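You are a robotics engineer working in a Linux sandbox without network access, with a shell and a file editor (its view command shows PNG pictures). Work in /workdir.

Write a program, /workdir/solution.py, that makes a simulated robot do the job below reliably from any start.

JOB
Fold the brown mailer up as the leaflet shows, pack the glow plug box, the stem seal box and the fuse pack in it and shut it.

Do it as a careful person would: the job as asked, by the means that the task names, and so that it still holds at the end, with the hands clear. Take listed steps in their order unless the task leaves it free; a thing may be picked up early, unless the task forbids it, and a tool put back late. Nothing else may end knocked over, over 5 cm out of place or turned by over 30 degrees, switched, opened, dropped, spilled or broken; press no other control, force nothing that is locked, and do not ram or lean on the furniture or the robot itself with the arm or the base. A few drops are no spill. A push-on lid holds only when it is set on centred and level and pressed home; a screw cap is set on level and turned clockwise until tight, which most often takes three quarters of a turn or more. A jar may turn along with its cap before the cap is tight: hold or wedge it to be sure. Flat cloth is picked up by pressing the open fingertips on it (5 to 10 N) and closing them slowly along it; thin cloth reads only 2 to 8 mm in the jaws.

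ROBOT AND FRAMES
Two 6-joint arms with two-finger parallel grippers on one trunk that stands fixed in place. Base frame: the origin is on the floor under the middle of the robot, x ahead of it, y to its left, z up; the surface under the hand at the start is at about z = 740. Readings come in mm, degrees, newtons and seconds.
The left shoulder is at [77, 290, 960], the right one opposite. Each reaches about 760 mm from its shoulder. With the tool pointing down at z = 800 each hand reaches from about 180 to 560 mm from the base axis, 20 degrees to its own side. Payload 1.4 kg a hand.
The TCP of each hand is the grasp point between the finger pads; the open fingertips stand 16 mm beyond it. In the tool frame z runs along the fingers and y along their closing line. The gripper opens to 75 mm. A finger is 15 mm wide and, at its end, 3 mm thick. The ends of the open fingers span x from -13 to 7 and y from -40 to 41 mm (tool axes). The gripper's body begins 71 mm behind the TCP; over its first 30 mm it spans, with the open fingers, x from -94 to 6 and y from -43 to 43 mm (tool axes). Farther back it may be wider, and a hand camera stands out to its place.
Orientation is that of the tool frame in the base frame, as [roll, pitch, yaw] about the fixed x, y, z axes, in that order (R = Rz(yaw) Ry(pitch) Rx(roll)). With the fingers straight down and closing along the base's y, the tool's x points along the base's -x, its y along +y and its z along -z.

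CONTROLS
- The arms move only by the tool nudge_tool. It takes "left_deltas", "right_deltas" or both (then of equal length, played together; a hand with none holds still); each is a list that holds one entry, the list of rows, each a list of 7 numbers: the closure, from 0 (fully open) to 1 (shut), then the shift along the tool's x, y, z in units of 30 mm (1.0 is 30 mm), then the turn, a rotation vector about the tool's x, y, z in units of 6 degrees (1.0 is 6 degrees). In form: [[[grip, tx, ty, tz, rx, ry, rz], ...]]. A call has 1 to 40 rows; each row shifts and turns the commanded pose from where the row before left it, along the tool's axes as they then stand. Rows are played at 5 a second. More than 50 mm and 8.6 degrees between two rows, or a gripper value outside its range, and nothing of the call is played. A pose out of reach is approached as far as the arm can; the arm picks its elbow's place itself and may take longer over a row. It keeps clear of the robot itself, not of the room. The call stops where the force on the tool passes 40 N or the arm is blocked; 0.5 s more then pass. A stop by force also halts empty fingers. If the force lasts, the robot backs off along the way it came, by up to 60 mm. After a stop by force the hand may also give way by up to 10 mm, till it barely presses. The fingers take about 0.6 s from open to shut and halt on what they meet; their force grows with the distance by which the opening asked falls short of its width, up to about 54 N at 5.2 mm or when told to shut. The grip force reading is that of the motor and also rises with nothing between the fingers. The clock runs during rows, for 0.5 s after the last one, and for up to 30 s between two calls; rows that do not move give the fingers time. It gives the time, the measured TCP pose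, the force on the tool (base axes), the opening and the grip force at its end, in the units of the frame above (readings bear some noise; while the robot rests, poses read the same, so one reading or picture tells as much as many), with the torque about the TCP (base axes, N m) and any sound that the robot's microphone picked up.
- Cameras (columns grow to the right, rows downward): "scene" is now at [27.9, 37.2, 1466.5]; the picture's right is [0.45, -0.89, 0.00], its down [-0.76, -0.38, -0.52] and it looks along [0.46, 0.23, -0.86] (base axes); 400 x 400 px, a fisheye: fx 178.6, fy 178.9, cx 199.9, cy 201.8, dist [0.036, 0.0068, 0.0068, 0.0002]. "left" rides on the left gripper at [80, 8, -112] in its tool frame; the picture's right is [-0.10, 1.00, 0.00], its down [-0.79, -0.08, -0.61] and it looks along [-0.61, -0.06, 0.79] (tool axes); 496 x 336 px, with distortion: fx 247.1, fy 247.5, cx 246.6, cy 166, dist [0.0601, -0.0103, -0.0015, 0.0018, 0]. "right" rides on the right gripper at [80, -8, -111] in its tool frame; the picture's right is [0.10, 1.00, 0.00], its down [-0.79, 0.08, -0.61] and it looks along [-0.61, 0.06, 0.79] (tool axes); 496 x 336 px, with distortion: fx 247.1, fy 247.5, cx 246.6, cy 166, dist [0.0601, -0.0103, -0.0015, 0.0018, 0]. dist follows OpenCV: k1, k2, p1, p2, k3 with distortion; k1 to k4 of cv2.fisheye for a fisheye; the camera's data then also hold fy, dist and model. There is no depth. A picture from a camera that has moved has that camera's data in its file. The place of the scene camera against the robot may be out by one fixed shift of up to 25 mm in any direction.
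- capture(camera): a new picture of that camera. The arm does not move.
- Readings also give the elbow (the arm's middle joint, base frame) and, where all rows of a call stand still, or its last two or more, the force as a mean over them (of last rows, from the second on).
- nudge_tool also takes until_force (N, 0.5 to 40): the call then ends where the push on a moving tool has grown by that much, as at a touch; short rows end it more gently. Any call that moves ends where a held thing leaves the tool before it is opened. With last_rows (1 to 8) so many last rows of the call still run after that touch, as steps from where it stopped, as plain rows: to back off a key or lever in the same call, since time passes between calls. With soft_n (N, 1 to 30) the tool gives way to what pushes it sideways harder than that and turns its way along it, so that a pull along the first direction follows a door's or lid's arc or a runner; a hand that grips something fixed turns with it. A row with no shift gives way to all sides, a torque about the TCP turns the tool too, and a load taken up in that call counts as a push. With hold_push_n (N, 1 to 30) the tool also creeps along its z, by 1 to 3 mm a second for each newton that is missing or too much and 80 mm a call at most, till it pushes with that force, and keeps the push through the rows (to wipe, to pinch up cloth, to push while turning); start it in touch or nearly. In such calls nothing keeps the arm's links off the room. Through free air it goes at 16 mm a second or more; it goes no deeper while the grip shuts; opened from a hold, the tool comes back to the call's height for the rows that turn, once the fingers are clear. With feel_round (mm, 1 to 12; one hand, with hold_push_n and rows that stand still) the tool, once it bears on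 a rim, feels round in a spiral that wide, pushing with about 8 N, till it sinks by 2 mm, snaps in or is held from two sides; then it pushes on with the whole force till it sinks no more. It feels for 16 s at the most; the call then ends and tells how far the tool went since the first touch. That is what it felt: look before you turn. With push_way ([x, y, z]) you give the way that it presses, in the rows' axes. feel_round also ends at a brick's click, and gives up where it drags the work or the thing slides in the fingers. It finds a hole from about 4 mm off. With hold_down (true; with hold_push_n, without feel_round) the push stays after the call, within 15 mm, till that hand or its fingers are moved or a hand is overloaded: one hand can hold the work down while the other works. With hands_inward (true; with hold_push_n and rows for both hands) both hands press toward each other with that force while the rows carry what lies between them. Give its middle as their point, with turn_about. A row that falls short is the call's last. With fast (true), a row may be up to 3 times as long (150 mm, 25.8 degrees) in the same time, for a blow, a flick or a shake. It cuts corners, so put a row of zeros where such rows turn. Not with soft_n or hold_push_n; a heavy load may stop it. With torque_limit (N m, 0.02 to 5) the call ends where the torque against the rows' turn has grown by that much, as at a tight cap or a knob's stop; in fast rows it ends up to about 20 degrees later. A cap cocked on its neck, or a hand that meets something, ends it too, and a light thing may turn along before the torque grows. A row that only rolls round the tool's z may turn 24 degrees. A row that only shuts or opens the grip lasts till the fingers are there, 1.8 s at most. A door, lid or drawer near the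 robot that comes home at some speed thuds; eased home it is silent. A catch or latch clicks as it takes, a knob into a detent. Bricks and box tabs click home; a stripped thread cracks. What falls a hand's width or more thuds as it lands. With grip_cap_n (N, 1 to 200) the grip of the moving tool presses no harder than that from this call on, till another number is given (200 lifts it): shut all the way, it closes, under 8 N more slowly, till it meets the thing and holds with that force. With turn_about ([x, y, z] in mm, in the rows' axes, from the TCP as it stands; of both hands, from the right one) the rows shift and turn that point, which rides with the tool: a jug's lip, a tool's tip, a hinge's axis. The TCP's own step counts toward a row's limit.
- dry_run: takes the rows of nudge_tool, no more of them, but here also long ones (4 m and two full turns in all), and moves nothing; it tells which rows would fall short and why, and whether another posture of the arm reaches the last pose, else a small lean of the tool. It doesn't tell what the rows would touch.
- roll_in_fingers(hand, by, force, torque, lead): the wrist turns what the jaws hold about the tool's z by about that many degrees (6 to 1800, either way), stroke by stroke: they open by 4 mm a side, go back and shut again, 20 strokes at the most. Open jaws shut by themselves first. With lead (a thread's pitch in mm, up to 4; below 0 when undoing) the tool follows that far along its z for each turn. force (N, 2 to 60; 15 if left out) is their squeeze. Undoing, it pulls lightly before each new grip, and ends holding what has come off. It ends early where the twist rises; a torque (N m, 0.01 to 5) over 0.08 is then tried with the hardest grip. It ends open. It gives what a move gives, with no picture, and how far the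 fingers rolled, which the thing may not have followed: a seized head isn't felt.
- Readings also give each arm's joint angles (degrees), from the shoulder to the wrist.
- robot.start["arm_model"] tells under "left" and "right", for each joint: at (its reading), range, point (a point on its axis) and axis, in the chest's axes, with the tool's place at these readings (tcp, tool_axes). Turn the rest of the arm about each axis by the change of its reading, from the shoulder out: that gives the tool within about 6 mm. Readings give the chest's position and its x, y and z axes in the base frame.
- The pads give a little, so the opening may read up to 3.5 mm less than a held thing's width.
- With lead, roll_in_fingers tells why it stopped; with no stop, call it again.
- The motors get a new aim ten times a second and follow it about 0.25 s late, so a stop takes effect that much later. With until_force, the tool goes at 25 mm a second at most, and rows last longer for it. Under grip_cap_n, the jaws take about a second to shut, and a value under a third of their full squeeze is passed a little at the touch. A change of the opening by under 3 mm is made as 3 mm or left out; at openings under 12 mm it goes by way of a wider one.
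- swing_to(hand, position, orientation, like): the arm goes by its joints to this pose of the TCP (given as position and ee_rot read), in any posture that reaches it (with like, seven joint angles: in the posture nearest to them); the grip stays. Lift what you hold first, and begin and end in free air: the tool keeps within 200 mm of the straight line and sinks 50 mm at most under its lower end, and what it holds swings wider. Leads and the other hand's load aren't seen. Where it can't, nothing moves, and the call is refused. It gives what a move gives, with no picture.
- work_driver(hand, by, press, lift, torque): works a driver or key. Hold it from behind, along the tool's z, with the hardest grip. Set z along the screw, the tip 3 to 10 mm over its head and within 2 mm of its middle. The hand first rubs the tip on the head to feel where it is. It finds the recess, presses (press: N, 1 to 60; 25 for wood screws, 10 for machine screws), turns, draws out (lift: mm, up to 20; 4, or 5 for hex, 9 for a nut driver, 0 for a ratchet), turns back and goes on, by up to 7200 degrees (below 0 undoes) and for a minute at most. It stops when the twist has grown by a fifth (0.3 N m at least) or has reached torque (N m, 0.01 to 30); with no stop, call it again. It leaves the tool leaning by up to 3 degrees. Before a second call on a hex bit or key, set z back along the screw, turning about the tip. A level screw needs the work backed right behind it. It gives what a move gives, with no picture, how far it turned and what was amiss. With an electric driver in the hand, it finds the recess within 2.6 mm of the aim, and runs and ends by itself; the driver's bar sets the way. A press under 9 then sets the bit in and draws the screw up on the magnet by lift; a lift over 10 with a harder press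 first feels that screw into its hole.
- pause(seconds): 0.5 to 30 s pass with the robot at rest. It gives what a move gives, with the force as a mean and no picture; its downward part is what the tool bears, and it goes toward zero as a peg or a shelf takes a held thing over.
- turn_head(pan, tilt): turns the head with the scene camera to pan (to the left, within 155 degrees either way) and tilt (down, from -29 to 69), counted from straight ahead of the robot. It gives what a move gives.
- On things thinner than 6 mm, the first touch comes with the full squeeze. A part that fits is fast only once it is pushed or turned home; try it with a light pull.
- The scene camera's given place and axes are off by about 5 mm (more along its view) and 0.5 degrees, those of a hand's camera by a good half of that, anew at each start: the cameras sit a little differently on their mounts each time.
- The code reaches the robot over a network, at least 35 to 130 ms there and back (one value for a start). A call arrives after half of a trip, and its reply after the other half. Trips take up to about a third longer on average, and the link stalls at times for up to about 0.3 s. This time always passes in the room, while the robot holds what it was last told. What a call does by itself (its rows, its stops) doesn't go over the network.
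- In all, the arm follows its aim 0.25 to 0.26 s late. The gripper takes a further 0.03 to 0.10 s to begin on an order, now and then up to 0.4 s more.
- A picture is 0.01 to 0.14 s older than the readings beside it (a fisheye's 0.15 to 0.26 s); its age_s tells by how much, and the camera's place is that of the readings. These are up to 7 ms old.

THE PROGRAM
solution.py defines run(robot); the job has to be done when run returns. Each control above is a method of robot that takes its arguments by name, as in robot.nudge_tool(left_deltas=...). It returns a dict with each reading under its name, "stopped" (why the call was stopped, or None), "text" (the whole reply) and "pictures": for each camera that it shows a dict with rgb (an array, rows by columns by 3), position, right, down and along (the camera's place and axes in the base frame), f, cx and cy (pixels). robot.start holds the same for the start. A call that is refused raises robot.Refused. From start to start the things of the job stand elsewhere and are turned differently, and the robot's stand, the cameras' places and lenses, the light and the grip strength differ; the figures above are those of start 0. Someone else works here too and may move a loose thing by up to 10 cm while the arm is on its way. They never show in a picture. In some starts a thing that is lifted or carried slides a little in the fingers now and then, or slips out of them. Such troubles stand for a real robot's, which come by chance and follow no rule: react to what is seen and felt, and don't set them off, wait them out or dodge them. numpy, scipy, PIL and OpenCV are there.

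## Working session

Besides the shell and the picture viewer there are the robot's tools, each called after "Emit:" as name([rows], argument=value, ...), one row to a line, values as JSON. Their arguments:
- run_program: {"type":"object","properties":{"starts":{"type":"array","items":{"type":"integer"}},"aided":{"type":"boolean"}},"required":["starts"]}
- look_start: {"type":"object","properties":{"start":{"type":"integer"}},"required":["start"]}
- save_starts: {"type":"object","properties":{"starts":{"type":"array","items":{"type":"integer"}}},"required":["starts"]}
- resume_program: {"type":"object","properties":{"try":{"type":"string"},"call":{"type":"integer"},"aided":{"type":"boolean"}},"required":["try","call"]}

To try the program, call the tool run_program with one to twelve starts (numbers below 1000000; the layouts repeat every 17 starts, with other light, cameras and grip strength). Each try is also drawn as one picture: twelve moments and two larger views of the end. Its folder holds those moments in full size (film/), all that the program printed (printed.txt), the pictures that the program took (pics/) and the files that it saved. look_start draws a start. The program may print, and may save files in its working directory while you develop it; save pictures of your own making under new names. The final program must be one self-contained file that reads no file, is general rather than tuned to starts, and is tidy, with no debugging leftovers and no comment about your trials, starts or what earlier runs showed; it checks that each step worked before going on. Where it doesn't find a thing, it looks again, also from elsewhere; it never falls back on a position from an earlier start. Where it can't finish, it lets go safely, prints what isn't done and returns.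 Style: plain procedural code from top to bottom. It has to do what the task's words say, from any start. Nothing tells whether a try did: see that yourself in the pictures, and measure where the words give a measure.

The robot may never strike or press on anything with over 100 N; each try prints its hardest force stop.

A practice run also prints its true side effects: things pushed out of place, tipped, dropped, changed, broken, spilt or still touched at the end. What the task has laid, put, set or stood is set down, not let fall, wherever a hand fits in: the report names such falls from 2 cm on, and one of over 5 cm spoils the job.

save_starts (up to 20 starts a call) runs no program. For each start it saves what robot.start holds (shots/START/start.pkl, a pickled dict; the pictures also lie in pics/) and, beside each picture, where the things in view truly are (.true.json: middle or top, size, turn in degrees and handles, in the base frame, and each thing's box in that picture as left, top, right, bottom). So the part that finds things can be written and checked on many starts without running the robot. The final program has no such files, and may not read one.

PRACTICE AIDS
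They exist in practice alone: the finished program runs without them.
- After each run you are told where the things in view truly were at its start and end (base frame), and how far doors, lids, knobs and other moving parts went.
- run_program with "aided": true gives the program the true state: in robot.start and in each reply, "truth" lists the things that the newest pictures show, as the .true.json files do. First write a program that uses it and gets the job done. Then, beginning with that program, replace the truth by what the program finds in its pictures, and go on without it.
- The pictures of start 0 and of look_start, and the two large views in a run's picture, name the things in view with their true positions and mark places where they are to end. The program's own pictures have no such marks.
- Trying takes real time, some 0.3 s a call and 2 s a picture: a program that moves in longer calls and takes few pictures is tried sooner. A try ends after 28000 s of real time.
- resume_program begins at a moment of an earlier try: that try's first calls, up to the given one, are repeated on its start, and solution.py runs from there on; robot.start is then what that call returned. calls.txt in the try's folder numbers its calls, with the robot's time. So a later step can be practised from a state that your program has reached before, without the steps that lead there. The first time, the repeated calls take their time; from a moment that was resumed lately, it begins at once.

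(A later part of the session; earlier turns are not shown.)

Emit:
run_program(starts=[51000,68003,85007,102009,119010,136011,153012,170003,187010,204012,221004,238005], aided=true)

```text
start 51000: the program ran to its end; ended at 1146 s after 610 calls; force stops 0; side effects: none; picture: runs/074_start51000/film.png
truly, at the start (base frame, mm): brown mailer middle [425.0, 25.0, 741.0], turned -102.0 degrees; glow plug box middle [462.0, 378.0, 748.0], turned -87.0 degrees; brown mailer inside top [428.0, 24.0, 743.0], turned -102.0 degrees; stem seal box middle [365.0, -343.0, 748.0], turned 170.0 degrees; fuse pack middle [514.0, -360.0, 748.0], turned 35.0 degrees; brown mailer front wall middle [329.0, 45.0, 741.0], turned to 0.0 degrees (shut 90.0, open 0.0); brown mailer left front ear middle [356.0, 170.0, 741.0], turned to -0.0 degrees (shut 90.0, open 0.0); brown mailer left outer wall middle [453.0, 162.0, 741.0], turned to 0.0 degrees (shut 90.0, open 0.0); brown mailer right front ear middle [304.0, -80.0, 741.0], turned to -0.0 degrees (shut 90.0, open 0.0); brown mailer left wall top middle [461.0, 201.0, 741.0], turned to 0.0 degrees (shut 90.0, open 0.0); brown mailer right wall top middle [388.0, -151.0, 741.0], turned to 0.0 degrees (shut 90.0, open 0.0); brown mailer right inner wall middle [380.0, -190.0, 741.0], turned to 0.0 degrees (shut 90.0, open 0.0); brown mailer right outer wall middle [396.0, -112.0, 741.0], turned to 0.0 degrees (shut 90.0, open 0.0); brown mailer left inner wall middle [469.0, 239.0, 741.0], turned to 0.0 degrees (shut 90.0, open 0.0); brown mailer back wall middle [521.0, 5.0, 741.0], turned to -0.0 degrees (shut 90.0, open 0.0); brown mailer left back ear middle [545.0, 130.0, 741.0], turned to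 0.0 degrees (shut 90.0, open 0.0)
truly, at the end (base frame, mm): brown mailer middle [425.0, 6.0, 741.0], turned -90.0 degrees; glow plug box middle [428.0, 0.0, 768.0], turned 89.0 degrees; stem seal box middle [423.0, 34.0, 751.0], turned -179.0 degrees; fuse pack middle [422.0, -30.0, 751.0], turned 1.0 degrees
truly, parts that move: brown mailer front wall turns from 90 (shut) to 0 (open) degrees: 0 at the start, -0.5 to 124.6 on the way, 89.3 at the end; brown mailer left front ear turns from 90 (shut) to 0 (open) degrees: -0 at the start, -0 to 164.5 on the way, 89.5 at the end; brown mailer left outer wall turns from 90 (shut) to 0 (open) degrees: 0 at the start, -1.3 to 90.3 on the way, 89.6 at the end; brown mailer right front ear turns from 90 (shut) to 0 (open) degrees: -0 at the start, -3.8 to 164.9 on the way, 89.5 at the end; brown mailer left wall top turns from 90 (shut) to 0 (open) degrees: 0 at the start, -0.1 to 99.3 on the way, 91.8 at the end; brown mailer right wall top turns from 90 (shut) to 0 (open) degrees: 0 at the start, -0.1 to 99.7 on the way, 91.3 at the end; brown mailer right inner wall turns from 90 (shut) to 0 (open) degrees: 0 at the start, 0 to 112.2 on the way, 88.1 at the end; brown mailer right outer wall turns from 90 (shut) to 0 (open) degrees: 0 at the start, 0 to 90.4 on the way, 89.6 at the end

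start 68003: the program ran to its end; ended at 1344 s after 725 calls; force stops 0; side effects: none; picture: runs/074_start68003/film.png
truly, at the start (base frame, mm): brown mailer middle [396.0, 10.0, 741.0], turned 49.0 degrees; glow plug box middle [449.0, 433.0, 748.0], turned -152.0 degrees; brown mailer inside top [393.0, 13.0, 743.0], turned 49.0 degrees; stem seal box middle [400.0, -398.0, 748.0], turned -130.0 degrees; fuse pack middle [609.0, -204.0, 748.0], turned -109.0 degrees; brown mailer left front ear middle [386.0, -149.0, 741.0], turned to -0.0 degrees (shut 90.0, open 0.0); brown mailer left wall top middle [279.0, -126.0, 741.0], turned to 0.0 degrees (shut 90.0, open 0.0); brown mailer left outer wall middle [305.0, -96.0, 741.0], turned to 0.0 degrees (shut 90.0, open 0.0); brown mailer left inner wall middle [253.0, -156.0, 741.0], turned to 0.0 degrees (shut 90.0, open 0.0); brown mailer front wall middle [470.0, -53.0, 741.0], turned to 0.0 degrees (shut 90.0, open 0.0); brown mailer left back ear middle [240.0, -23.0, 741.0], turned to 0.0 degrees (shut 90.0, open 0.0); brown mailer back wall middle [322.0, 74.0, 741.0], turned to -0.0 degrees (shut 90.0, open 0.0); brown mailer right lid wing middle [327.0, 228.0, 741.0], turned to 0.0 degrees (shut 90.0, open 0.0); brown mailer left lid wing middle [171.0, 47.0, 741.0], turned to 0.0 degrees (shut 90.0, open 0.0); brown mailer right front ear middle [553.0, 44.0, 741.0], turned to -0.0 degrees (shut 90.0, open 0.0); brown mailer tuck flap middle [178.0, 198.0, 741.0], turned to -0.0 degrees (shut 90.0, open 0.0)
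truly, at the end (base frame, mm): brown mailer middle [417.0, 9.0, 741.0], turned -92.0 degrees; glow plug box middle [420.0, 3.0, 768.0], turned 88.0 degrees; stem seal box middle [413.0, 36.0, 751.0], turned 179.0 degrees; fuse pack middle [410.0, -27.0, 751.0], turned 179.0 degrees; brown mailer left wall top middle [420.0, 109.0, 815.0], turned to 88.3 degrees (shut 90.0, open 0.0)
truly, parts that move: brown mailer left front ear turns from 90 (shut) to 0 (open) degrees: -0 at the start, -0 to 163.9 on the way, 89.5 at the end; brown mailer left wall top turns from 90 (shut) to 0 (open) degrees: 0 at the start, -0.1 to 98.7 on the way, 88.3 at the end; brown mailer left outer wall turns from 90 (shut) to 0 (open) degrees: 0 at the start, -1 to 90.3 on the way, 89.6 at the end; brown mailer left inner wall turns from 90 (shut) to 0 (open) degrees: 0 at the start, 0 to 110 on the way, 91.1 at the end; brown mailer front wall turns from 90 (shut) to 0 (open) degrees: 0 at the start, -0.4 to 124.5 on the way, 89.3 at the end; brown mailer left back ear turns from 90 (shut) to 0 (open) degrees: 0 at the start, -0.1 to 164.1 on the way, 89.5 at the end; brown mailer back wall turns from 90 (shut) to 0 (open) degrees: -0 at the start, -0.1 to 133.3 on the way, 90.7 at the end; brown mailer right lid wing turns from 90 (shut) to 0 (open) degrees: 0 at the start, -1.3 to 172 on the way, 91.7 at the end

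start 85007: the program ran to its end; ended at 1258 s after 681 calls; force stops 0; side effects: none; picture: runs/074_start85007/film.png
truly, at the start (base frame, mm): brown mailer middle [347.0, 171.0, 741.0], turned -99.0 degrees; glow plug box middle [288.0, 499.0, 748.0], turned -134.0 degrees; brown mailer inside top [351.0, 171.0, 743.0], turned -99.0 degrees; stem seal box middle [424.0, -156.0, 748.0], turned 95.0 degrees; fuse pack middle [237.0, -204.0, 748.0], turned -105.0 degrees; brown mailer left front ear middle [273.0, 313.0, 741.0], turned to -0.0 degrees (shut 90.0, open 0.0); brown mailer left outer wall middle [370.0, 309.0, 741.0], turned to 0.0 degrees (shut 90.0, open 0.0); brown mailer right inner wall middle [311.0, -45.0, 741.0], turned to 0.0 degrees (shut 90.0, open 0.0); brown mailer left wall top middle [377.0, 349.0, 741.0], turned to 0.0 degrees (shut 90.0, open 0.0); brown mailer right wall top middle [317.0, -6.0, 741.0], turned to 0.0 degrees (shut 90.0, open 0.0); brown mailer left inner wall middle [383.0, 387.0, 741.0], turned to 0.0 degrees (shut 90.0, open 0.0); brown mailer right outer wall middle [324.0, 33.0, 741.0], turned to -0.0 degrees (shut 90.0, open 0.0); brown mailer right front ear middle [231.0, 61.0, 741.0], turned to -0.0 degrees (shut 90.0, open 0.0); brown mailer front wall middle [251.0, 187.0, 741.0], turned to 0.0 degrees (shut 90.0, open 0.0); brown mailer left back ear middle [463.0, 281.0, 741.0], turned to 0.0 degrees (shut 90.0, open 0.0); brown mailer right back ear middle [421.0, 29.0, 741.0], turned to 0.0 degrees (shut 90.0, open 0.0)
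truly, at the end (base frame, mm): brown mailer middle [421.0, 5.0, 741.0], turned -92.0 degrees; glow plug box middle [425.0, 1.0, 768.0], turned 86.0 degrees; stem seal box middle [422.0, 32.0, 751.0], turned -2.0 degrees; fuse pack middle [421.0, -32.0, 751.0], turned 177.0 degrees
truly, parts that move: brown mailer left front ear turns from 90 (shut) to 0 (open) degrees: -0 at the start, -0 to 165.2 on the way, 89.6 at the end; brown mailer left outer wall turns from 90 (shut) to 0 (open) degrees: 0 at the start, -1.7 to 90.3 on the way, 89.6 at the end; brown mailer right inner wall turns from 90 (shut) to 0 (open) degrees: 0 at the start, 0 to 112.3 on the way, 88.4 at the end; brown mailer left wall top turns from 90 (shut) to 0 (open) degrees: 0 at the start, -0.1 to 99.6 on the way, 91.6 at the end; brown mailer right wall top turns from 90 (shut) to 0 (open) degrees: 0 at the start, -0.1 to 97.3 on the way, 91 at the end; brown mailer left inner wall turns from 90 (shut) to 0 (open) degrees: 0 at the start, 0 to 109.1 on the way, 87.8 at the end; brown mailer right outer wall turns from 90 (shut) to 0 (open) degrees: -0 at the start, -0 to 90.4 on the way, 89.6 at the end; brown mailer right front ear turns from 90 (shut) to 0 (open) degrees: -0 at the start, -4.5 to 165.1 on the way, 89.5 at the end

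start 102009: the program ran to its end; ended at 1478 s after 777 calls; force stops 0; side effects: none; picture: runs/074_start102009/film.png
truly, at the start (base frame, mm): brown mailer middle [471.0, -20.0, 741.0], turned 29.0 degrees; glow plug box middle [562.0, 383.0, 748.0], turned 3.0 degrees; brown mailer inside top [469.0, -17.0, 743.0], turned 29.0 degrees; stem seal box middle [360.0, -342.0, 748.0], turned -126.0 degrees; fuse pack middle [682.0, -259.0, 748.0], turned 10.0 degrees; brown mailer left front ear middle [405.0, -166.0, 741.0], turned to -0.0 degrees (shut 90.0, open 0.0); brown mailer left lid wing middle [273.0, 93.0, 741.0], turned to 0.0 degrees (shut 90.0, open 0.0); brown mailer lid middle [378.0, 150.0, 741.0], turned to -0.0 degrees (shut 90.0, open 0.0); brown mailer left outer wall middle [348.0, -87.0, 741.0], turned to -0.0 degrees (shut 90.0, open 0.0); brown mailer left wall top middle [313.0, -106.0, 741.0], turned to 0.0 degrees (shut 90.0, open 0.0); brown mailer tuck flap middle [333.0, 232.0, 741.0], turned to -0.0 degrees (shut 90.0, open 0.0); brown mailer left inner wall middle [279.0, -125.0, 741.0], turned to 0.0 degrees (shut 90.0, open 0.0); brown mailer left back ear middle [313.0, 3.0, 741.0], turned to 0.0 degrees (shut 90.0, open 0.0); brown mailer back wall middle [424.0, 66.0, 741.0], turned to -0.0 degrees (shut 90.0, open 0.0); brown mailer front wall middle [518.0, -106.0, 741.0], turned to 0.0 degrees (shut 90.0, open 0.0); brown mailer right lid wing middle [482.0, 208.0, 741.0], turned to 0.0 degrees (shut 90.0, open 0.0)
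truly, at the end (base frame, mm): brown mailer middle [424.0, 12.0, 741.0], turned -90.0 degrees; glow plug box middle [428.0, 7.0, 768.0], turned -91.0 degrees; stem seal box middle [425.0, 39.0, 751.0], turned 180.0 degrees; fuse pack middle [423.0, -25.0, 751.0], turned 0.0 degrees; brown mailer left wall top middle [425.0, 112.0, 814.0], turned to 91.8 degrees (shut 90.0, open 0.0)
truly, parts that move: brown mailer left front ear turns from 90 (shut) to 0 (open) degrees: -0 at the start, -0 to 164.9 on the way, 89.6 at the end; brown mailer left lid wing turns from 90 (shut) to 0 (open) degrees: 0 at the start, -4.6 to 172 on the way, 91.7 at the end; brown mailer lid turns from 90 (shut) to 0 (open) degrees: -0 at the start, -3.3 to 91.5 on the way, 91.5 at the end; brown mailer left outer wall turns from 90 (shut) to 0 (open) degrees: -0 at the start, -1.5 to 90.3 on the way, 89.6 at the end; brown mailer left wall top turns from 90 (shut) to 0 (open) degrees: 0 at the start, -0.2 to 99.6 on the way, 91.8 at the end; brown mailer tuck flap turns from 90 (shut) to 0 (open) degrees: -0 at the start, -0 to 116.1 on the way, 88.1 at the end; brown mailer left inner wall turns from 90 (shut) to 0 (open) degrees: 0 at the start, 0 to 111.7 on the way, 87.7 at the end; brown mailer left back ear turns from 90 (shut) to 0 (open) degrees: 0 at the start, -0.3 to 169.3 on the way, 89.6 at the end

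start 119010: the program ran to its end; ended at 1392 s after 769 calls; force stops 0; side effects: none; picture: runs/074_start119010/film.png
truly, at the start (base frame, mm): brown mailer middle [370.0, -74.0, 741.0], turned 48.0 degrees; glow plug box middle [315.0, 425.0, 748.0], turned 154.0 degrees; brown mailer inside top [367.0, -71.0, 743.0], turned 48.0 degrees; stem seal box middle [257.0, -389.0, 748.0], turned 24.0 degrees; fuse pack middle [392.0, -339.0, 748.0], turned -46.0 degrees; brown mailer lid middle [226.0, 56.0, 741.0], turned to -0.0 degrees (shut 90.0, open 0.0); brown mailer back wall middle [297.0, -8.0, 741.0], turned to -0.0 degrees (shut 90.0, open 0.0); brown mailer right lid wing middle [306.0, 145.0, 741.0], turned to 0.0 degrees (shut 90.0, open 0.0); brown mailer right back ear middle [384.0, 85.0, 741.0], turned to 0.0 degrees (shut 90.0, open 0.0); brown mailer tuck flap middle [157.0, 119.0, 741.0], turned to -0.0 degrees (shut 90.0, open 0.0); brown mailer left back ear middle [213.0, -104.0, 741.0], turned to 0.0 degrees (shut 90.0, open 0.0); brown mailer left front ear middle [356.0, -234.0, 741.0], turned to -0.0 degrees (shut 90.0, open 0.0); brown mailer left wall top middle [249.0, -208.0, 741.0], turned to 0.0 degrees (shut 90.0, open 0.0); brown mailer right outer wall middle [464.0, 30.0, 741.0], turned to -0.0 degrees (shut 90.0, open 0.0); brown mailer left outer wall middle [276.0, -178.0, 741.0], turned to 0.0 degrees (shut 90.0, open 0.0); brown mailer left inner wall middle [223.0, -237.0, 741.0], turned to 0.0 degrees (shut 90.0, open 0.0)
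truly, at the end (base frame, mm): brown mailer middle [421.0, 10.0, 741.0], turned -91.0 degrees; glow plug box middle [427.0, 1.0, 768.0], turned 87.0 degrees; stem seal box middle [421.0, 37.0, 751.0], turned -1.0 degrees; fuse pack middle [421.0, -28.0, 751.0], turned -1.0 degrees; brown mailer left wall top middle [424.0, 110.0, 815.0], turned to 88.4 degrees (shut 90.0, open 0.0)
truly, parts that move: brown mailer lid turns from 90 (shut) to 0 (open) degrees: -0 at the start, -3 to 91.5 on the way, 91.5 at the end; brown mailer back wall turns from 90 (shut) to 0 (open) degrees: -0 at the start, -0 to 134.1 on the way, 90.7 at the end; brown mailer right lid wing turns from 90 (shut) to 0 (open) degrees: 0 at the start, -0.6 to 172 on the way, 91.5 at the end; brown mailer right back ear turns from 90 (shut) to 0 (open) degrees: 0 at the start, 0 to 172 on the way, 89.6 at the end; brown mailer tuck flap turns from 90 (shut) to 0 (open) degrees: -0 at the start, -0 to 116.9 on the way, 88.1 at the end; brown mailer left back ear turns from 90 (shut) to 0 (open) degrees: 0 at the start, -0.7 to 169.9 on the way, 89.6 at the end; brown mailer left front ear turns from 90 (shut) to 0 (open) degrees: -0 at the start, -0 to 165.1 on the way, 89.6 at the end; brown mailer left wall top turns from 90 (shut) to 0 (open) degrees: 0 at the start, -0.1 to 99.8 on the way, 88.4 at the end

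start 136011: the program ran to its end; ended at 424 s after 280 calls; force stops 0; side effects: none; picture: runs/074_start136011/film.png
truly, at the start (base frame, mm): brown mailer middle [442.0, -40.0, 741.0], turned -110.0 degrees; glow plug box middle [430.0, 303.0, 748.0], turned 161.0 degrees; brown mailer inside top [445.0, -42.0, 743.0], turned -110.0 degrees; stem seal box middle [295.0, -435.0, 748.0], turned 1.0 degrees; fuse pack middle [420.0, -378.0, 748.0], turned 25.0 degrees; brown mailer right inner wall middle [365.0, -246.0, 741.0], turned to 0.0 degrees (shut 90.0, open 0.0); brown mailer left front ear middle [396.0, 113.0, 741.0], turned to -0.0 degrees (shut 90.0, open 0.0); brown mailer front wall middle [350.0, -6.0, 741.0], turned to 0.0 degrees (shut 90.0, open 0.0); brown mailer right wall top middle [379.0, -209.0, 741.0], turned to 0.0 degrees (shut 90.0, open 0.0); brown mailer right outer wall middle [393.0, -172.0, 741.0], turned to 0.0 degrees (shut 90.0, open 0.0); brown mailer right front ear middle [306.0, -126.0, 741.0], turned to -0.0 degrees (shut 90.0, open 0.0); brown mailer left outer wall middle [490.0, 91.0, 741.0], turned to 0.0 degrees (shut 90.0, open 0.0); brown mailer left wall top middle [504.0, 128.0, 741.0], turned to 0.0 degrees (shut 90.0, open 0.0); brown mailer right back ear middle [488.0, -194.0, 741.0], turned to 0.0 degrees (shut 90.0, open 0.0); brown mailer left inner wall middle [518.0, 165.0, 741.0], turned to 0.0 degrees (shut 90.0, open 0.0); brown mailer left back ear middle [577.0, 46.0, 741.0], turned to 0.0 degrees (shut 90.0, open 0.0)
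truly, at the end (base frame, mm): brown mailer middle [363.0, 25.0, 741.0], turned -102.0 degrees; glow plug box middle [502.0, 378.0, 748.0], turned 179.0 degrees; brown mailer inside top [367.0, 24.0, 743.0], turned -102.0 degrees; stem seal box middle [497.0, -460.0, 748.0], turned 29.0 degrees; fuse pack middle [503.0, -321.0, 748.0], turned 0.0 degrees; brown mailer left inner wall middle [408.0, 239.0, 742.0], turned to 0.0 degrees (shut 90.0, open 0.0); brown mailer left wall top middle [400.0, 201.0, 742.0], turned to 0.1 degrees (shut 90.0, open 0.0); brown mailer left back ear middle [477.0, 131.0, 762.0], turned to 0.1 degrees (shut 90.0, open 0.0); brown mailer left outer wall middle [392.0, 162.0, 742.0], turned to 0.1 degrees (shut 90.0, open 0.0); brown mailer left lid wing middle [553.0, 107.0, 820.0], turned to 0.0 degrees (shut 90.0, open 0.0); brown mailer left front ear middle [294.0, 170.0, 742.0], turned to 0.5 degrees (shut 90.0, open 0.0); leaflet middle [749.0, 299.0, 873.0], turned -105.0 degrees; brown mailer back wall middle [452.0, 6.0, 763.0], turned to 36.3 degrees (shut 90.0, open 0.0); brown mailer lid middle [528.0, -10.0, 820.0], turned to -0.4 degrees (shut 90.0, open 0.0); brown mailer tuck flap middle [601.0, -26.0, 875.0], turned to -0.0 degrees (shut 90.0, open 0.0); brown mailer front wall middle [267.0, 45.0, 742.0], turned to 0.4 degrees (shut 90.0, open 0.0)
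truly, parts that move: brown mailer right inner wall turns from 90 (shut) to 0 (open) degrees: 0 at the start, 0 to 0 on the way, 0 at the end; brown mailer left front ear turns from 90 (shut) to 0 (open) degrees: -0 at the start, -0 to 0.5 on the way, 0.5 at the end; brown mailer front wall turns from 90 (shut) to 0 (open) degrees: 0 at the start, 0 to 0.4 on the way, 0.4 at the end; brown mailer right wall top turns from 90 (shut) to 0 (open) degrees: 0 at the start, 0 to 0.1 on the way, 0.1 at the end; brown mailer right outer wall turns from 90 (shut) to 0 (open) degrees: 0 at the start, -0.1 to 0.1 on the way, 0.1 at the end; brown mailer right front ear turns from 90 (shut) to 0 (open) degrees: -0 at the start, -0 to 0.2 on the way, 0.2 at the end; brown mailer left outer wall turns from 90 (shut) to 0 (open) degrees: 0 at the start, 0 to 0.6 on the way, 0.1 at the end; brown mailer left wall top turns from 90 (shut) to 0 (open) degrees: 0 at the start, 0 to 0.1 on the way, 0.1 at the end

start 153012: the program ran to its end; ended at 1369 s after 733 calls; force stops 0; side effects: none; picture: runs/074_start153012/film.png
truly, at the start (base frame, mm): brown mailer middle [419.0, 242.0, 741.0], turned -123.0 degrees; glow plug box middle [305.0, 460.0, 748.0], turned -52.0 degrees; brown mailer inside top [422.0, 240.0, 743.0], turned -123.0 degrees; stem seal box middle [427.0, -347.0, 748.0], turned 145.0 degrees; fuse pack middle [437.0, -41.0, 748.0], turned 5.0 degrees; brown mailer left front ear middle [408.0, 402.0, 741.0], turned to -0.0 degrees (shut 90.0, open 0.0); brown mailer front wall middle [337.0, 296.0, 741.0], turned to 0.0 degrees (shut 90.0, open 0.0); brown mailer left outer wall middle [495.0, 360.0, 741.0], turned to 0.0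 degrees (shut 90.0, open 0.0); brown mailer left wall top middle [517.0, 393.0, 741.0], turned to 0.0 degrees (shut 90.0, open 0.0); brown mailer left inner wall middle [539.0, 426.0, 741.0], turned to 0.0 degrees (shut 90.0, open 0.0); brown mailer right front ear middle [268.0, 188.0, 741.0], turned to -0.0 degrees (shut 90.0, open 0.0); brown mailer left back ear middle [570.0, 296.0, 741.0], turned to 0.0 degrees (shut 90.0, open 0.0); brown mailer back wall middle [501.0, 189.0, 741.0], turned to -0.0 degrees (shut 90.0, open 0.0); brown mailer right outer wall middle [343.0, 125.0, 741.0], turned to 0.0 degrees (shut 90.0, open 0.0); brown mailer right wall top middle [321.0, 92.0, 741.0], turned to 0.0 degrees (shut 90.0, open 0.0); brown mailer right back ear middle [430.0, 83.0, 741.0], turned to 0.0 degrees (shut 90.0, open 0.0)
truly, at the end (base frame, mm): brown mailer middle [415.0, 12.0, 741.0], turned -93.0 degrees; glow plug box middle [417.0, -2.0, 768.0], turned -93.0 degrees; stem seal box middle [415.0, 35.0, 751.0], turned 179.0 degrees; fuse pack middle [412.0, -27.0, 751.0], turned -1.0 degrees; brown mailer left wall top middle [420.0, 112.0, 815.0], turned to 90.3 degrees (shut 90.0, open 0.0)
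truly, parts that move: brown mailer left front ear turns from 90 (shut) to 0 (open) degrees: -0 at the start, -0 to 166.2 on the way, 89.5 at the end; brown mailer front wall turns from 90 (shut) to 0 (open) degrees: 0 at the start, -0.4 to 125.4 on the way, 89.4 at the end; brown mailer left outer wall turns from 90 (shut) to 0 (open) degrees: 0 at the start, -0.7 to 90.3 on the way, 89.6 at the end; brown mailer left wall top turns from 90 (shut) to 0 (open) degrees: 0 at the start, -0.1 to 99.7 on the way, 90.3 at the end; brown mailer left inner wall turns from 90 (shut) to 0 (open) degrees: 0 at the start, 0 to 112.1 on the way, 89.1 at the end; brown mailer right front ear turns from 90 (shut) to 0 (open) degrees: -0 at the start, -3.6 to 165.7 on the way, 89.5 at the end; brown mailer left back ear turns from 90 (shut) to 0 (open) degrees: 0 at the start, -0.8 to 166.1 on the way, 89.5 at the end; brown mailer back wall turns from 90 (shut) to 0 (open) degrees: -0 at the start, -0 to 133.4 on the way, 90.7 at the end

start 170003: the program ran to its end; ended at 1336 s after 725 calls; force stops 0; side effects: none; picture: runs/074_start170003/film.png
truly, at the start (base frame, mm): brown mailer middle [396.0, 10.0, 741.0], turned 49.0 degrees; glow plug box middle [449.0, 434.0, 748.0], turned -152.0 degrees; brown mailer inside top [393.0, 13.0, 743.0], turned 49.0 degrees; stem seal box middle [400.0, -398.0, 748.0], turned -130.0 degrees; fuse pack middle [609.0, -204.0, 748.0], turned -109.0 degrees; brown mailer lid middle [249.0, 137.0, 741.0], turned to -0.0 degrees (shut 90.0, open 0.0); brown mailer back wall middle [322.0, 75.0, 741.0], turned to -0.0 degrees (shut 90.0, open 0.0); brown mailer left lid wing middle [171.0, 47.0, 741.0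], turned to 0.0 degrees (shut 90.0, open 0.0); brown mailer left back ear middle [240.0, -23.0, 741.0], turned to 0.0 degrees (shut 90.0, open 0.0); brown mailer left wall top middle [279.0, -126.0, 741.0], turned to 0.0 degrees (shut 90.0, open 0.0); brown mailer left inner wall middle [253.0, -156.0, 741.0], turned to 0.0 degrees (shut 90.0, open 0.0); brown mailer left outer wall middle [305.0, -96.0, 741.0], turned to 0.0 degrees (shut 90.0, open 0.0); brown mailer tuck flap middle [178.0, 198.0, 741.0], turned to -0.0 degrees (shut 90.0, open 0.0); brown mailer right lid wing middle [327.0, 228.0, 741.0], turned to 0.0 degrees (shut 90.0, open 0.0); brown mailer right back ear middle [406.0, 170.0, 741.0], turned to 0.0 degrees (shut 90.0, open 0.0); brown mailer left front ear middle [386.0, -149.0, 741.0], turned to -0.0 degrees (shut 90.0, open 0.0)
truly, at the end (base frame, mm): brown mailer middle [419.0, 12.0, 741.0], turned -91.0 degrees; glow plug box middle [423.0, 4.0, 768.0], turned 87.0 degrees; stem seal box middle [420.0, 37.0, 751.0], turned 179.0 degrees; fuse pack middle [418.0, -27.0, 751.0], turned 180.0 degrees; brown mailer left wall top middle [421.0, 112.0, 814.0], turned to 91.9 degrees (shut 90.0, open 0.0)
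truly, parts that move: brown mailer lid turns from 90 (shut) to 0 (open) degrees: -0 at the start, -1.5 to 91.5 on the way, 91.5 at the end; brown mailer back wall turns from 90 (shut) to 0 (open) degrees: -0 at the start, -0 to 132.9 on the way, 90.7 at the end; brown mailer left lid wing turns from 90 (shut) to 0 (open) degrees: 0 at the start, -1.5 to 172 on the way, 91.8 at the end; brown mailer left back ear turns from 90 (shut) to 0 (open) degrees: 0 at the start, -0.6 to 164.3 on the way, 89.5 at the end; brown mailer left wall top turns from 90 (shut) to 0 (open) degrees: 0 at the start, -0.1 to 99.7 on the way, 91.9 at the end; brown mailer left inner wall turns from 90 (shut) to 0 (open) degrees: 0 at the start, 0 to 109.7 on the way, 87.5 at the end; brown mailer left outer wall turns from 90 (shut) to 0 (open) degrees: 0 at the start, -0.9 to 90.3 on the way, 89.6 at the end; brown mailer tuck flap turns from 90 (shut) to 0 (open) degrees: -0 at the start, -0 to 114.6 on the way, 88.1 at the end

start 187010: the program ran to its end; ended at 1311 s after 729 calls; force stops 0; side effects: none; picture: runs/074_start187010/film.png
truly, at the start (base frame, mm): brown mailer middle [370.0, -74.0, 741.0], turned 48.0 degrees; glow plug box middle [315.0, 425.0, 748.0], turned 154.0 degrees; brown mailer inside top [367.0, -71.0, 743.0], turned 48.0 degrees; stem seal box middle [257.0, -389.0, 748.0], turned 24.0 degrees; fuse pack middle [392.0, -339.0, 748.0], turned -46.0 degrees; brown mailer back wall middle [297.0, -8.0, 741.0], turned to -0.0 degrees (shut 90.0, open 0.0); brown mailer left front ear middle [356.0, -234.0, 741.0], turned to -0.0 degrees (shut 90.0, open 0.0); brown mailer lid middle [226.0, 56.0, 741.0], turned to -0.0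 degrees (shut 90.0, open 0.0); brown mailer left outer wall middle [276.0, -178.0, 741.0], turned to 0.0 degrees (shut 90.0, open 0.0); brown mailer left wall top middle [249.0, -208.0, 741.0], turned to 0.0 degrees (shut 90.0, open 0.0); brown mailer left inner wall middle [223.0, -237.0, 741.0], turned to 0.0 degrees (shut 90.0, open 0.0); brown mailer right back ear middle [384.0, 85.0, 741.0], turned to 0.0 degrees (shut 90.0, open 0.0); brown mailer right lid wing middle [306.0, 145.0, 741.0], turned to 0.0 degrees (shut 90.0, open 0.0); brown mailer left back ear middle [213.0, -104.0, 741.0], turned to 0.0 degrees (shut 90.0, open 0.0); brown mailer front wall middle [442.0, -140.0, 741.0], turned to 0.0 degrees (shut 90.0, open 0.0); brown mailer tuck flap middle [157.0, 119.0, 741.0], turned to -0.0 degrees (shut 90.0, open 0.0)
truly, at the end (base frame, mm): brown mailer middle [424.0, 11.0, 741.0], turned -91.0 degrees; glow plug box middle [423.0, 2.0, 768.0], turned 88.0 degrees; stem seal box middle [417.0, 37.0, 751.0], turned 0.0 degrees; fuse pack middle [419.0, -26.0, 751.0], turned 0.0 degrees
truly, parts that move: brown mailer back wall turns from 90 (shut) to 0 (open) degrees: -0 at the start, -0 to 134.2 on the way, 90.7 at the end; brown mailer left front ear turns from 90 (shut) to 0 (open) degrees: -0 at the start, -0 to 164.9 on the way, 89.5 at the end; brown mailer lid turns from 90 (shut) to 0 (open) degrees: -0 at the start, -2.4 to 91.5 on the way, 91.5 at the end; brown mailer left outer wall turns from 90 (shut) to 0 (open) degrees: 0 at the start, -1.5 to 90.3 on the way, 89.6 at the end; brown mailer left wall top turns from 90 (shut) to 0 (open) degrees: 0 at the start, -0.4 to 99.7 on the way, 89.9 at the end; brown mailer left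 inner wall turns from 90 (shut) to 0 (open) degrees: 0 at the start, -0.2 to 107.5 on the way, 89.6 at the end; brown mailer right back ear turns from 90 (shut) to 0 (open) degrees: 0 at the start, 0 to 172 on the way, 89.5 at the end; brown mailer right lid wing turns from 90 (shut) to 0 (open) degrees: 0 at the start, -0.9 to 172 on the way, 91.2 at the end

start 204012: the program ran to its end; ended at 1453 s after 747 calls; force stops 0; side effects: none; picture: runs/074_start204012/film.png
truly, at the start (base frame, mm): brown mailer middle [419.0, 242.0, 741.0], turned -123.0 degrees; glow plug box middle [305.0, 460.0, 748.0], turned -52.0 degrees; brown mailer inside top [422.0, 240.0, 743.0], turned -123.0 degrees; stem seal box middle [427.0, -347.0, 748.0], turned 145.0 degrees; fuse pack middle [437.0, -41.0, 748.0], turned 5.0 degrees; brown mailer front wall middle [337.0, 296.0, 741.0], turned to 0.0 degrees (shut 90.0, open 0.0); brown mailer right front ear middle [268.0, 188.0, 741.0], turned to -0.0 degrees (shut 90.0, open 0.0); brown mailer left front ear middle [408.0, 402.0, 741.0], turned to -0.0 degrees (shut 90.0, open 0.0); brown mailer right outer wall middle [343.0, 125.0, 741.0], turned to 0.0 degrees (shut 90.0, open 0.0); brown mailer left outer wall middle [495.0, 360.0, 741.0], turned to 0.0 degrees (shut 90.0, open 0.0); brown mailer right wall top middle [321.0, 92.0, 741.0], turned to 0.0 degrees (shut 90.0, open 0.0); brown mailer left wall top middle [517.0, 393.0, 741.0], turned to 0.0 degrees (shut 90.0, open 0.0); brown mailer back wall middle [501.0, 189.0, 741.0], turned to -0.0 degrees (shut 90.0, open 0.0); brown mailer right inner wall middle [299.0, 59.0, 741.0], turned to 0.0 degrees (shut 90.0, open 0.0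); brown mailer left inner wall middle [539.0, 426.0, 741.0], turned to 0.0 degrees (shut 90.0, open 0.0); brown mailer right back ear middle [430.0, 83.0, 741.0], turned to 0.0 degrees (shut 90.0, open 0.0)
truly, at the end (base frame, mm): brown mailer middle [421.0, 12.0, 741.0], turned -90.0 degrees; glow plug box middle [423.0, 5.0, 768.0], turned -92.0 degrees; stem seal box middle [420.0, 39.0, 751.0], turned -180.0 degrees; fuse pack middle [420.0, -24.0, 751.0], turned 0.0 degrees; brown mailer left wall top middle [421.0, 112.0, 814.0], turned to 91.0 degrees (shut 90.0, open 0.0)
truly, parts that move: brown mailer front wall turns from 90 (shut) to 0 (open) degrees: 0 at the start, -0.2 to 124.9 on the way, 89.3 at the end; brown mailer right front ear turns from 90 (shut) to 0 (open) degrees: -0 at the start, -3.5 to 165.1 on the way, 89.5 at the end; brown mailer left front ear turns from 90 (shut) to 0 (open) degrees: -0 at the start, -0 to 166.3 on the way, 89.5 at the end; brown mailer right outer wall turns from 90 (shut) to 0 (open) degrees: 0 at the start, 0 to 90.4 on the way, 89.6 at the end; brown mailer left outer wall turns from 90 (shut) to 0 (open) degrees: 0 at the start, -1.4 to 90.3 on the way, 89.6 at the end; brown mailer right wall top turns from 90 (shut) to 0 (open) degrees: 0 at the start, 0 to 99.2 on the way, 89 at the end; brown mailer left wall top turns from 90 (shut) to 0 (open) degrees: 0 at the start, -0.1 to 99.6 on the way, 91 at the end; brown mailer back wall turns from 90 (shut) to 0 (open) degrees: -0 at the start, -0 to 134.2 on the way, 90.7 at the end

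start 221004: the program ran to its end; ended at 1400 s after 735 calls; force stops 0; side effects: none; picture: runs/074_start221004/film.png
truly, at the start (base frame, mm): brown mailer middle [512.0, -132.0, 741.0], turned 34.0 degrees; glow plug box middle [556.0, 367.0, 748.0], turned -16.0 degrees; brown mailer inside top [510.0, -128.0, 743.0], turned 34.0 degrees; stem seal box middle [446.0, -417.0, 748.0], turned 22.0 degrees; fuse pack middle [646.0, -327.0, 748.0], turned -59.0 degrees; brown mailer tuck flap middle [351.0, 106.0, 741.0], turned to -0.0 degrees (shut 90.0, open 0.0); brown mailer left lid wing middle [304.0, -37.0, 741.0], turned to 0.0 degrees (shut 90.0, open 0.0); brown mailer lid middle [403.0, 30.0, 741.0], turned to -0.0 degrees (shut 90.0, open 0.0); brown mailer left inner wall middle [331.0, -254.0, 741.0], turned to 0.0 degrees (shut 90.0, open 0.0); brown mailer left wall top middle [363.0, -232.0, 741.0], turned to 0.0 degrees (shut 90.0, open 0.0); brown mailer left back ear middle [352.0, -123.0, 741.0], turned to 0.0 degrees (shut 90.0, open 0.0); brown mailer left outer wall middle [396.0, -210.0, 741.0], turned to -0.0 degrees (shut 90.0, open 0.0); brown mailer back wall middle [457.0, -50.0, 741.0], turned to -0.0 degrees (shut 90.0, open 0.0); brown mailer right lid wing middle [502.0, 97.0, 741.0], turned to 0.0 degrees (shut 90.0, open 0.0); brown mailer left front ear middle [461.0, -283.0, 741.0], turned to -0.0 degrees (shut 90.0, open 0.0); brown mailer right back ear middle [564.0, 20.0, 741.0], turned to 0.0 degrees (shut 90.0, open 0.0)
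truly, at the end (base frame, mm): brown mailer middle [423.0, 6.0, 741.0], turned -91.0 degrees; glow plug box middle [427.0, 3.0, 768.0], turned -93.0 degrees; stem seal box middle [424.0, 35.0, 751.0], turned -1.0 degrees; fuse pack middle [425.0, -28.0, 751.0], turned -1.0 degrees
truly, parts that move: brown mailer tuck flap turns from 90 (shut) to 0 (open) degrees: -0 at the start, -0 to 114.6 on the way, 88.1 at the end; brown mailer left lid wing turns from 90 (shut) to 0 (open) degrees: 0 at the start, -5.1 to 172 on the way, 91.7 at the end; brown mailer lid turns from 90 (shut) to 0 (open) degrees: -0 at the start, -3.5 to 91.5 on the way, 91.5 at the end; brown mailer left inner wall turns from 90 (shut) to 0 (open) degrees: 0 at the start, 0 to 111.9 on the way, 90.7 at the end; brown mailer left wall top turns from 90 (shut) to 0 (open) degrees: 0 at the start, -0.1 to 99.8 on the way, 88.7 at the end; brown mailer left back ear turns from 90 (shut) to 0 (open) degrees: 0 at the start, -0.7 to 166.9 on the way, 89.6 at the end; brown mailer left outer wall turns from 90 (shut) to 0 (open) degrees: -0 at the start, -1.1 to 90.3 on the way, 89.6 at the end; brown mailer back wall turns from 90 (shut) to 0 (open) degrees: -0 at the start, -0 to 133.5 on the way, 90.7 at the end

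start 238005: the program ran to its end; ended at 1226 s after 647 calls; force stops 0; side effects: none; picture: runs/074_start238005/film.png
truly, at the start (base frame, mm): brown mailer middle [423.0, -172.0, 741.0], turned -32.0 degrees; glow plug box middle [373.0, 376.0, 748.0], turned 1.0 degrees; brown mailer inside top [425.0, -168.0, 743.0], turned -32.0 degrees; stem seal box middle [334.0, -398.0, 748.0], turned 159.0 degrees; fuse pack middle [448.0, -514.0, 748.0], turned 59.0 degrees; brown mailer left back ear middle [366.0, -22.0, 741.0], turned to 0.0 degrees (shut 90.0, open 0.0); brown mailer left inner wall middle [237.0, -56.0, 741.0], turned to 0.0 degrees (shut 90.0, open 0.0); brown mailer left wall top middle [270.0, -77.0, 741.0], turned to 0.0 degrees (shut 90.0, open 0.0); brown mailer left outer wall middle [304.0, -98.0, 741.0], turned to 0.0 degrees (shut 90.0, open 0.0); brown mailer left lid wing middle [424.0, 57.0, 741.0], turned to 0.0 degrees (shut 90.0, open 0.0); brown mailer front wall middle [372.0, -255.0, 741.0], turned to 0.0 degrees (shut 90.0, open 0.0); brown mailer left front ear middle [264.0, -186.0, 741.0], turned to -0.0 degrees (shut 90.0, open 0.0); brown mailer back wall middle [475.0, -88.0, 741.0], turned to -0.0 degrees (shut 90.0, open 0.0); brown mailer right front ear middle [481.0, -321.0, 741.0], turned to -0.0 degrees (shut 90.0, open 0.0); brown mailer lid middle [526.0, -6.0, 741.0], turned to -0.0 degrees (shut 90.0, open 0.0); brown mailer tuck flap middle [575.0, 73.0, 741.0], turned to -0.0 degrees (shut 90.0, open 0.0)
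truly, at the end (base frame, mm): brown mailer middle [421.0, 11.0, 741.0], turned -92.0 degrees; glow plug box middle [426.0, 3.0, 768.0], turned -94.0 degrees; stem seal box middle [420.0, 36.0, 751.0], turned 178.0 degrees; fuse pack middle [421.0, -26.0, 751.0], turned -2.0 degrees
truly, parts that move: brown mailer left back ear turns from 90 (shut) to 0 (open) degrees: 0 at the start, -0.6 to 164.9 on the way, 89.6 at the end; brown mailer left inner wall turns from 90 (shut) to 0 (open) degrees: 0 at the start, 0 to 111.5 on the way, 88.3 at the end; brown mailer left wall top turns from 90 (shut) to 0 (open) degrees: 0 at the start, -0.1 to 99.2 on the way, 91.2 at the end; brown mailer left outer wall turns from 90 (shut) to 0 (open) degrees: 0 at the start, -1.4 to 90.3 on the way, 89.6 at the end; brown mailer left lid wing turns from 90 (shut) to 0 (open) degrees: 0 at the start, -2.2 to 172 on the way, 92.2 at the end; brown mailer front wall turns from 90 (shut) to 0 (open) degrees: 0 at the start, -0.1 to 124 on the way, 89.4 at the end; brown mailer left front ear turns from 90 (shut) to 0 (open) degrees: -0 at the start, -0 to 164.7 on the way, 89.5 at the end; brown mailer back wall turns from 90 (shut) to 0 (open) degrees: -0 at the start, -0.1 to 134 on the way, 90.7 at the end
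```

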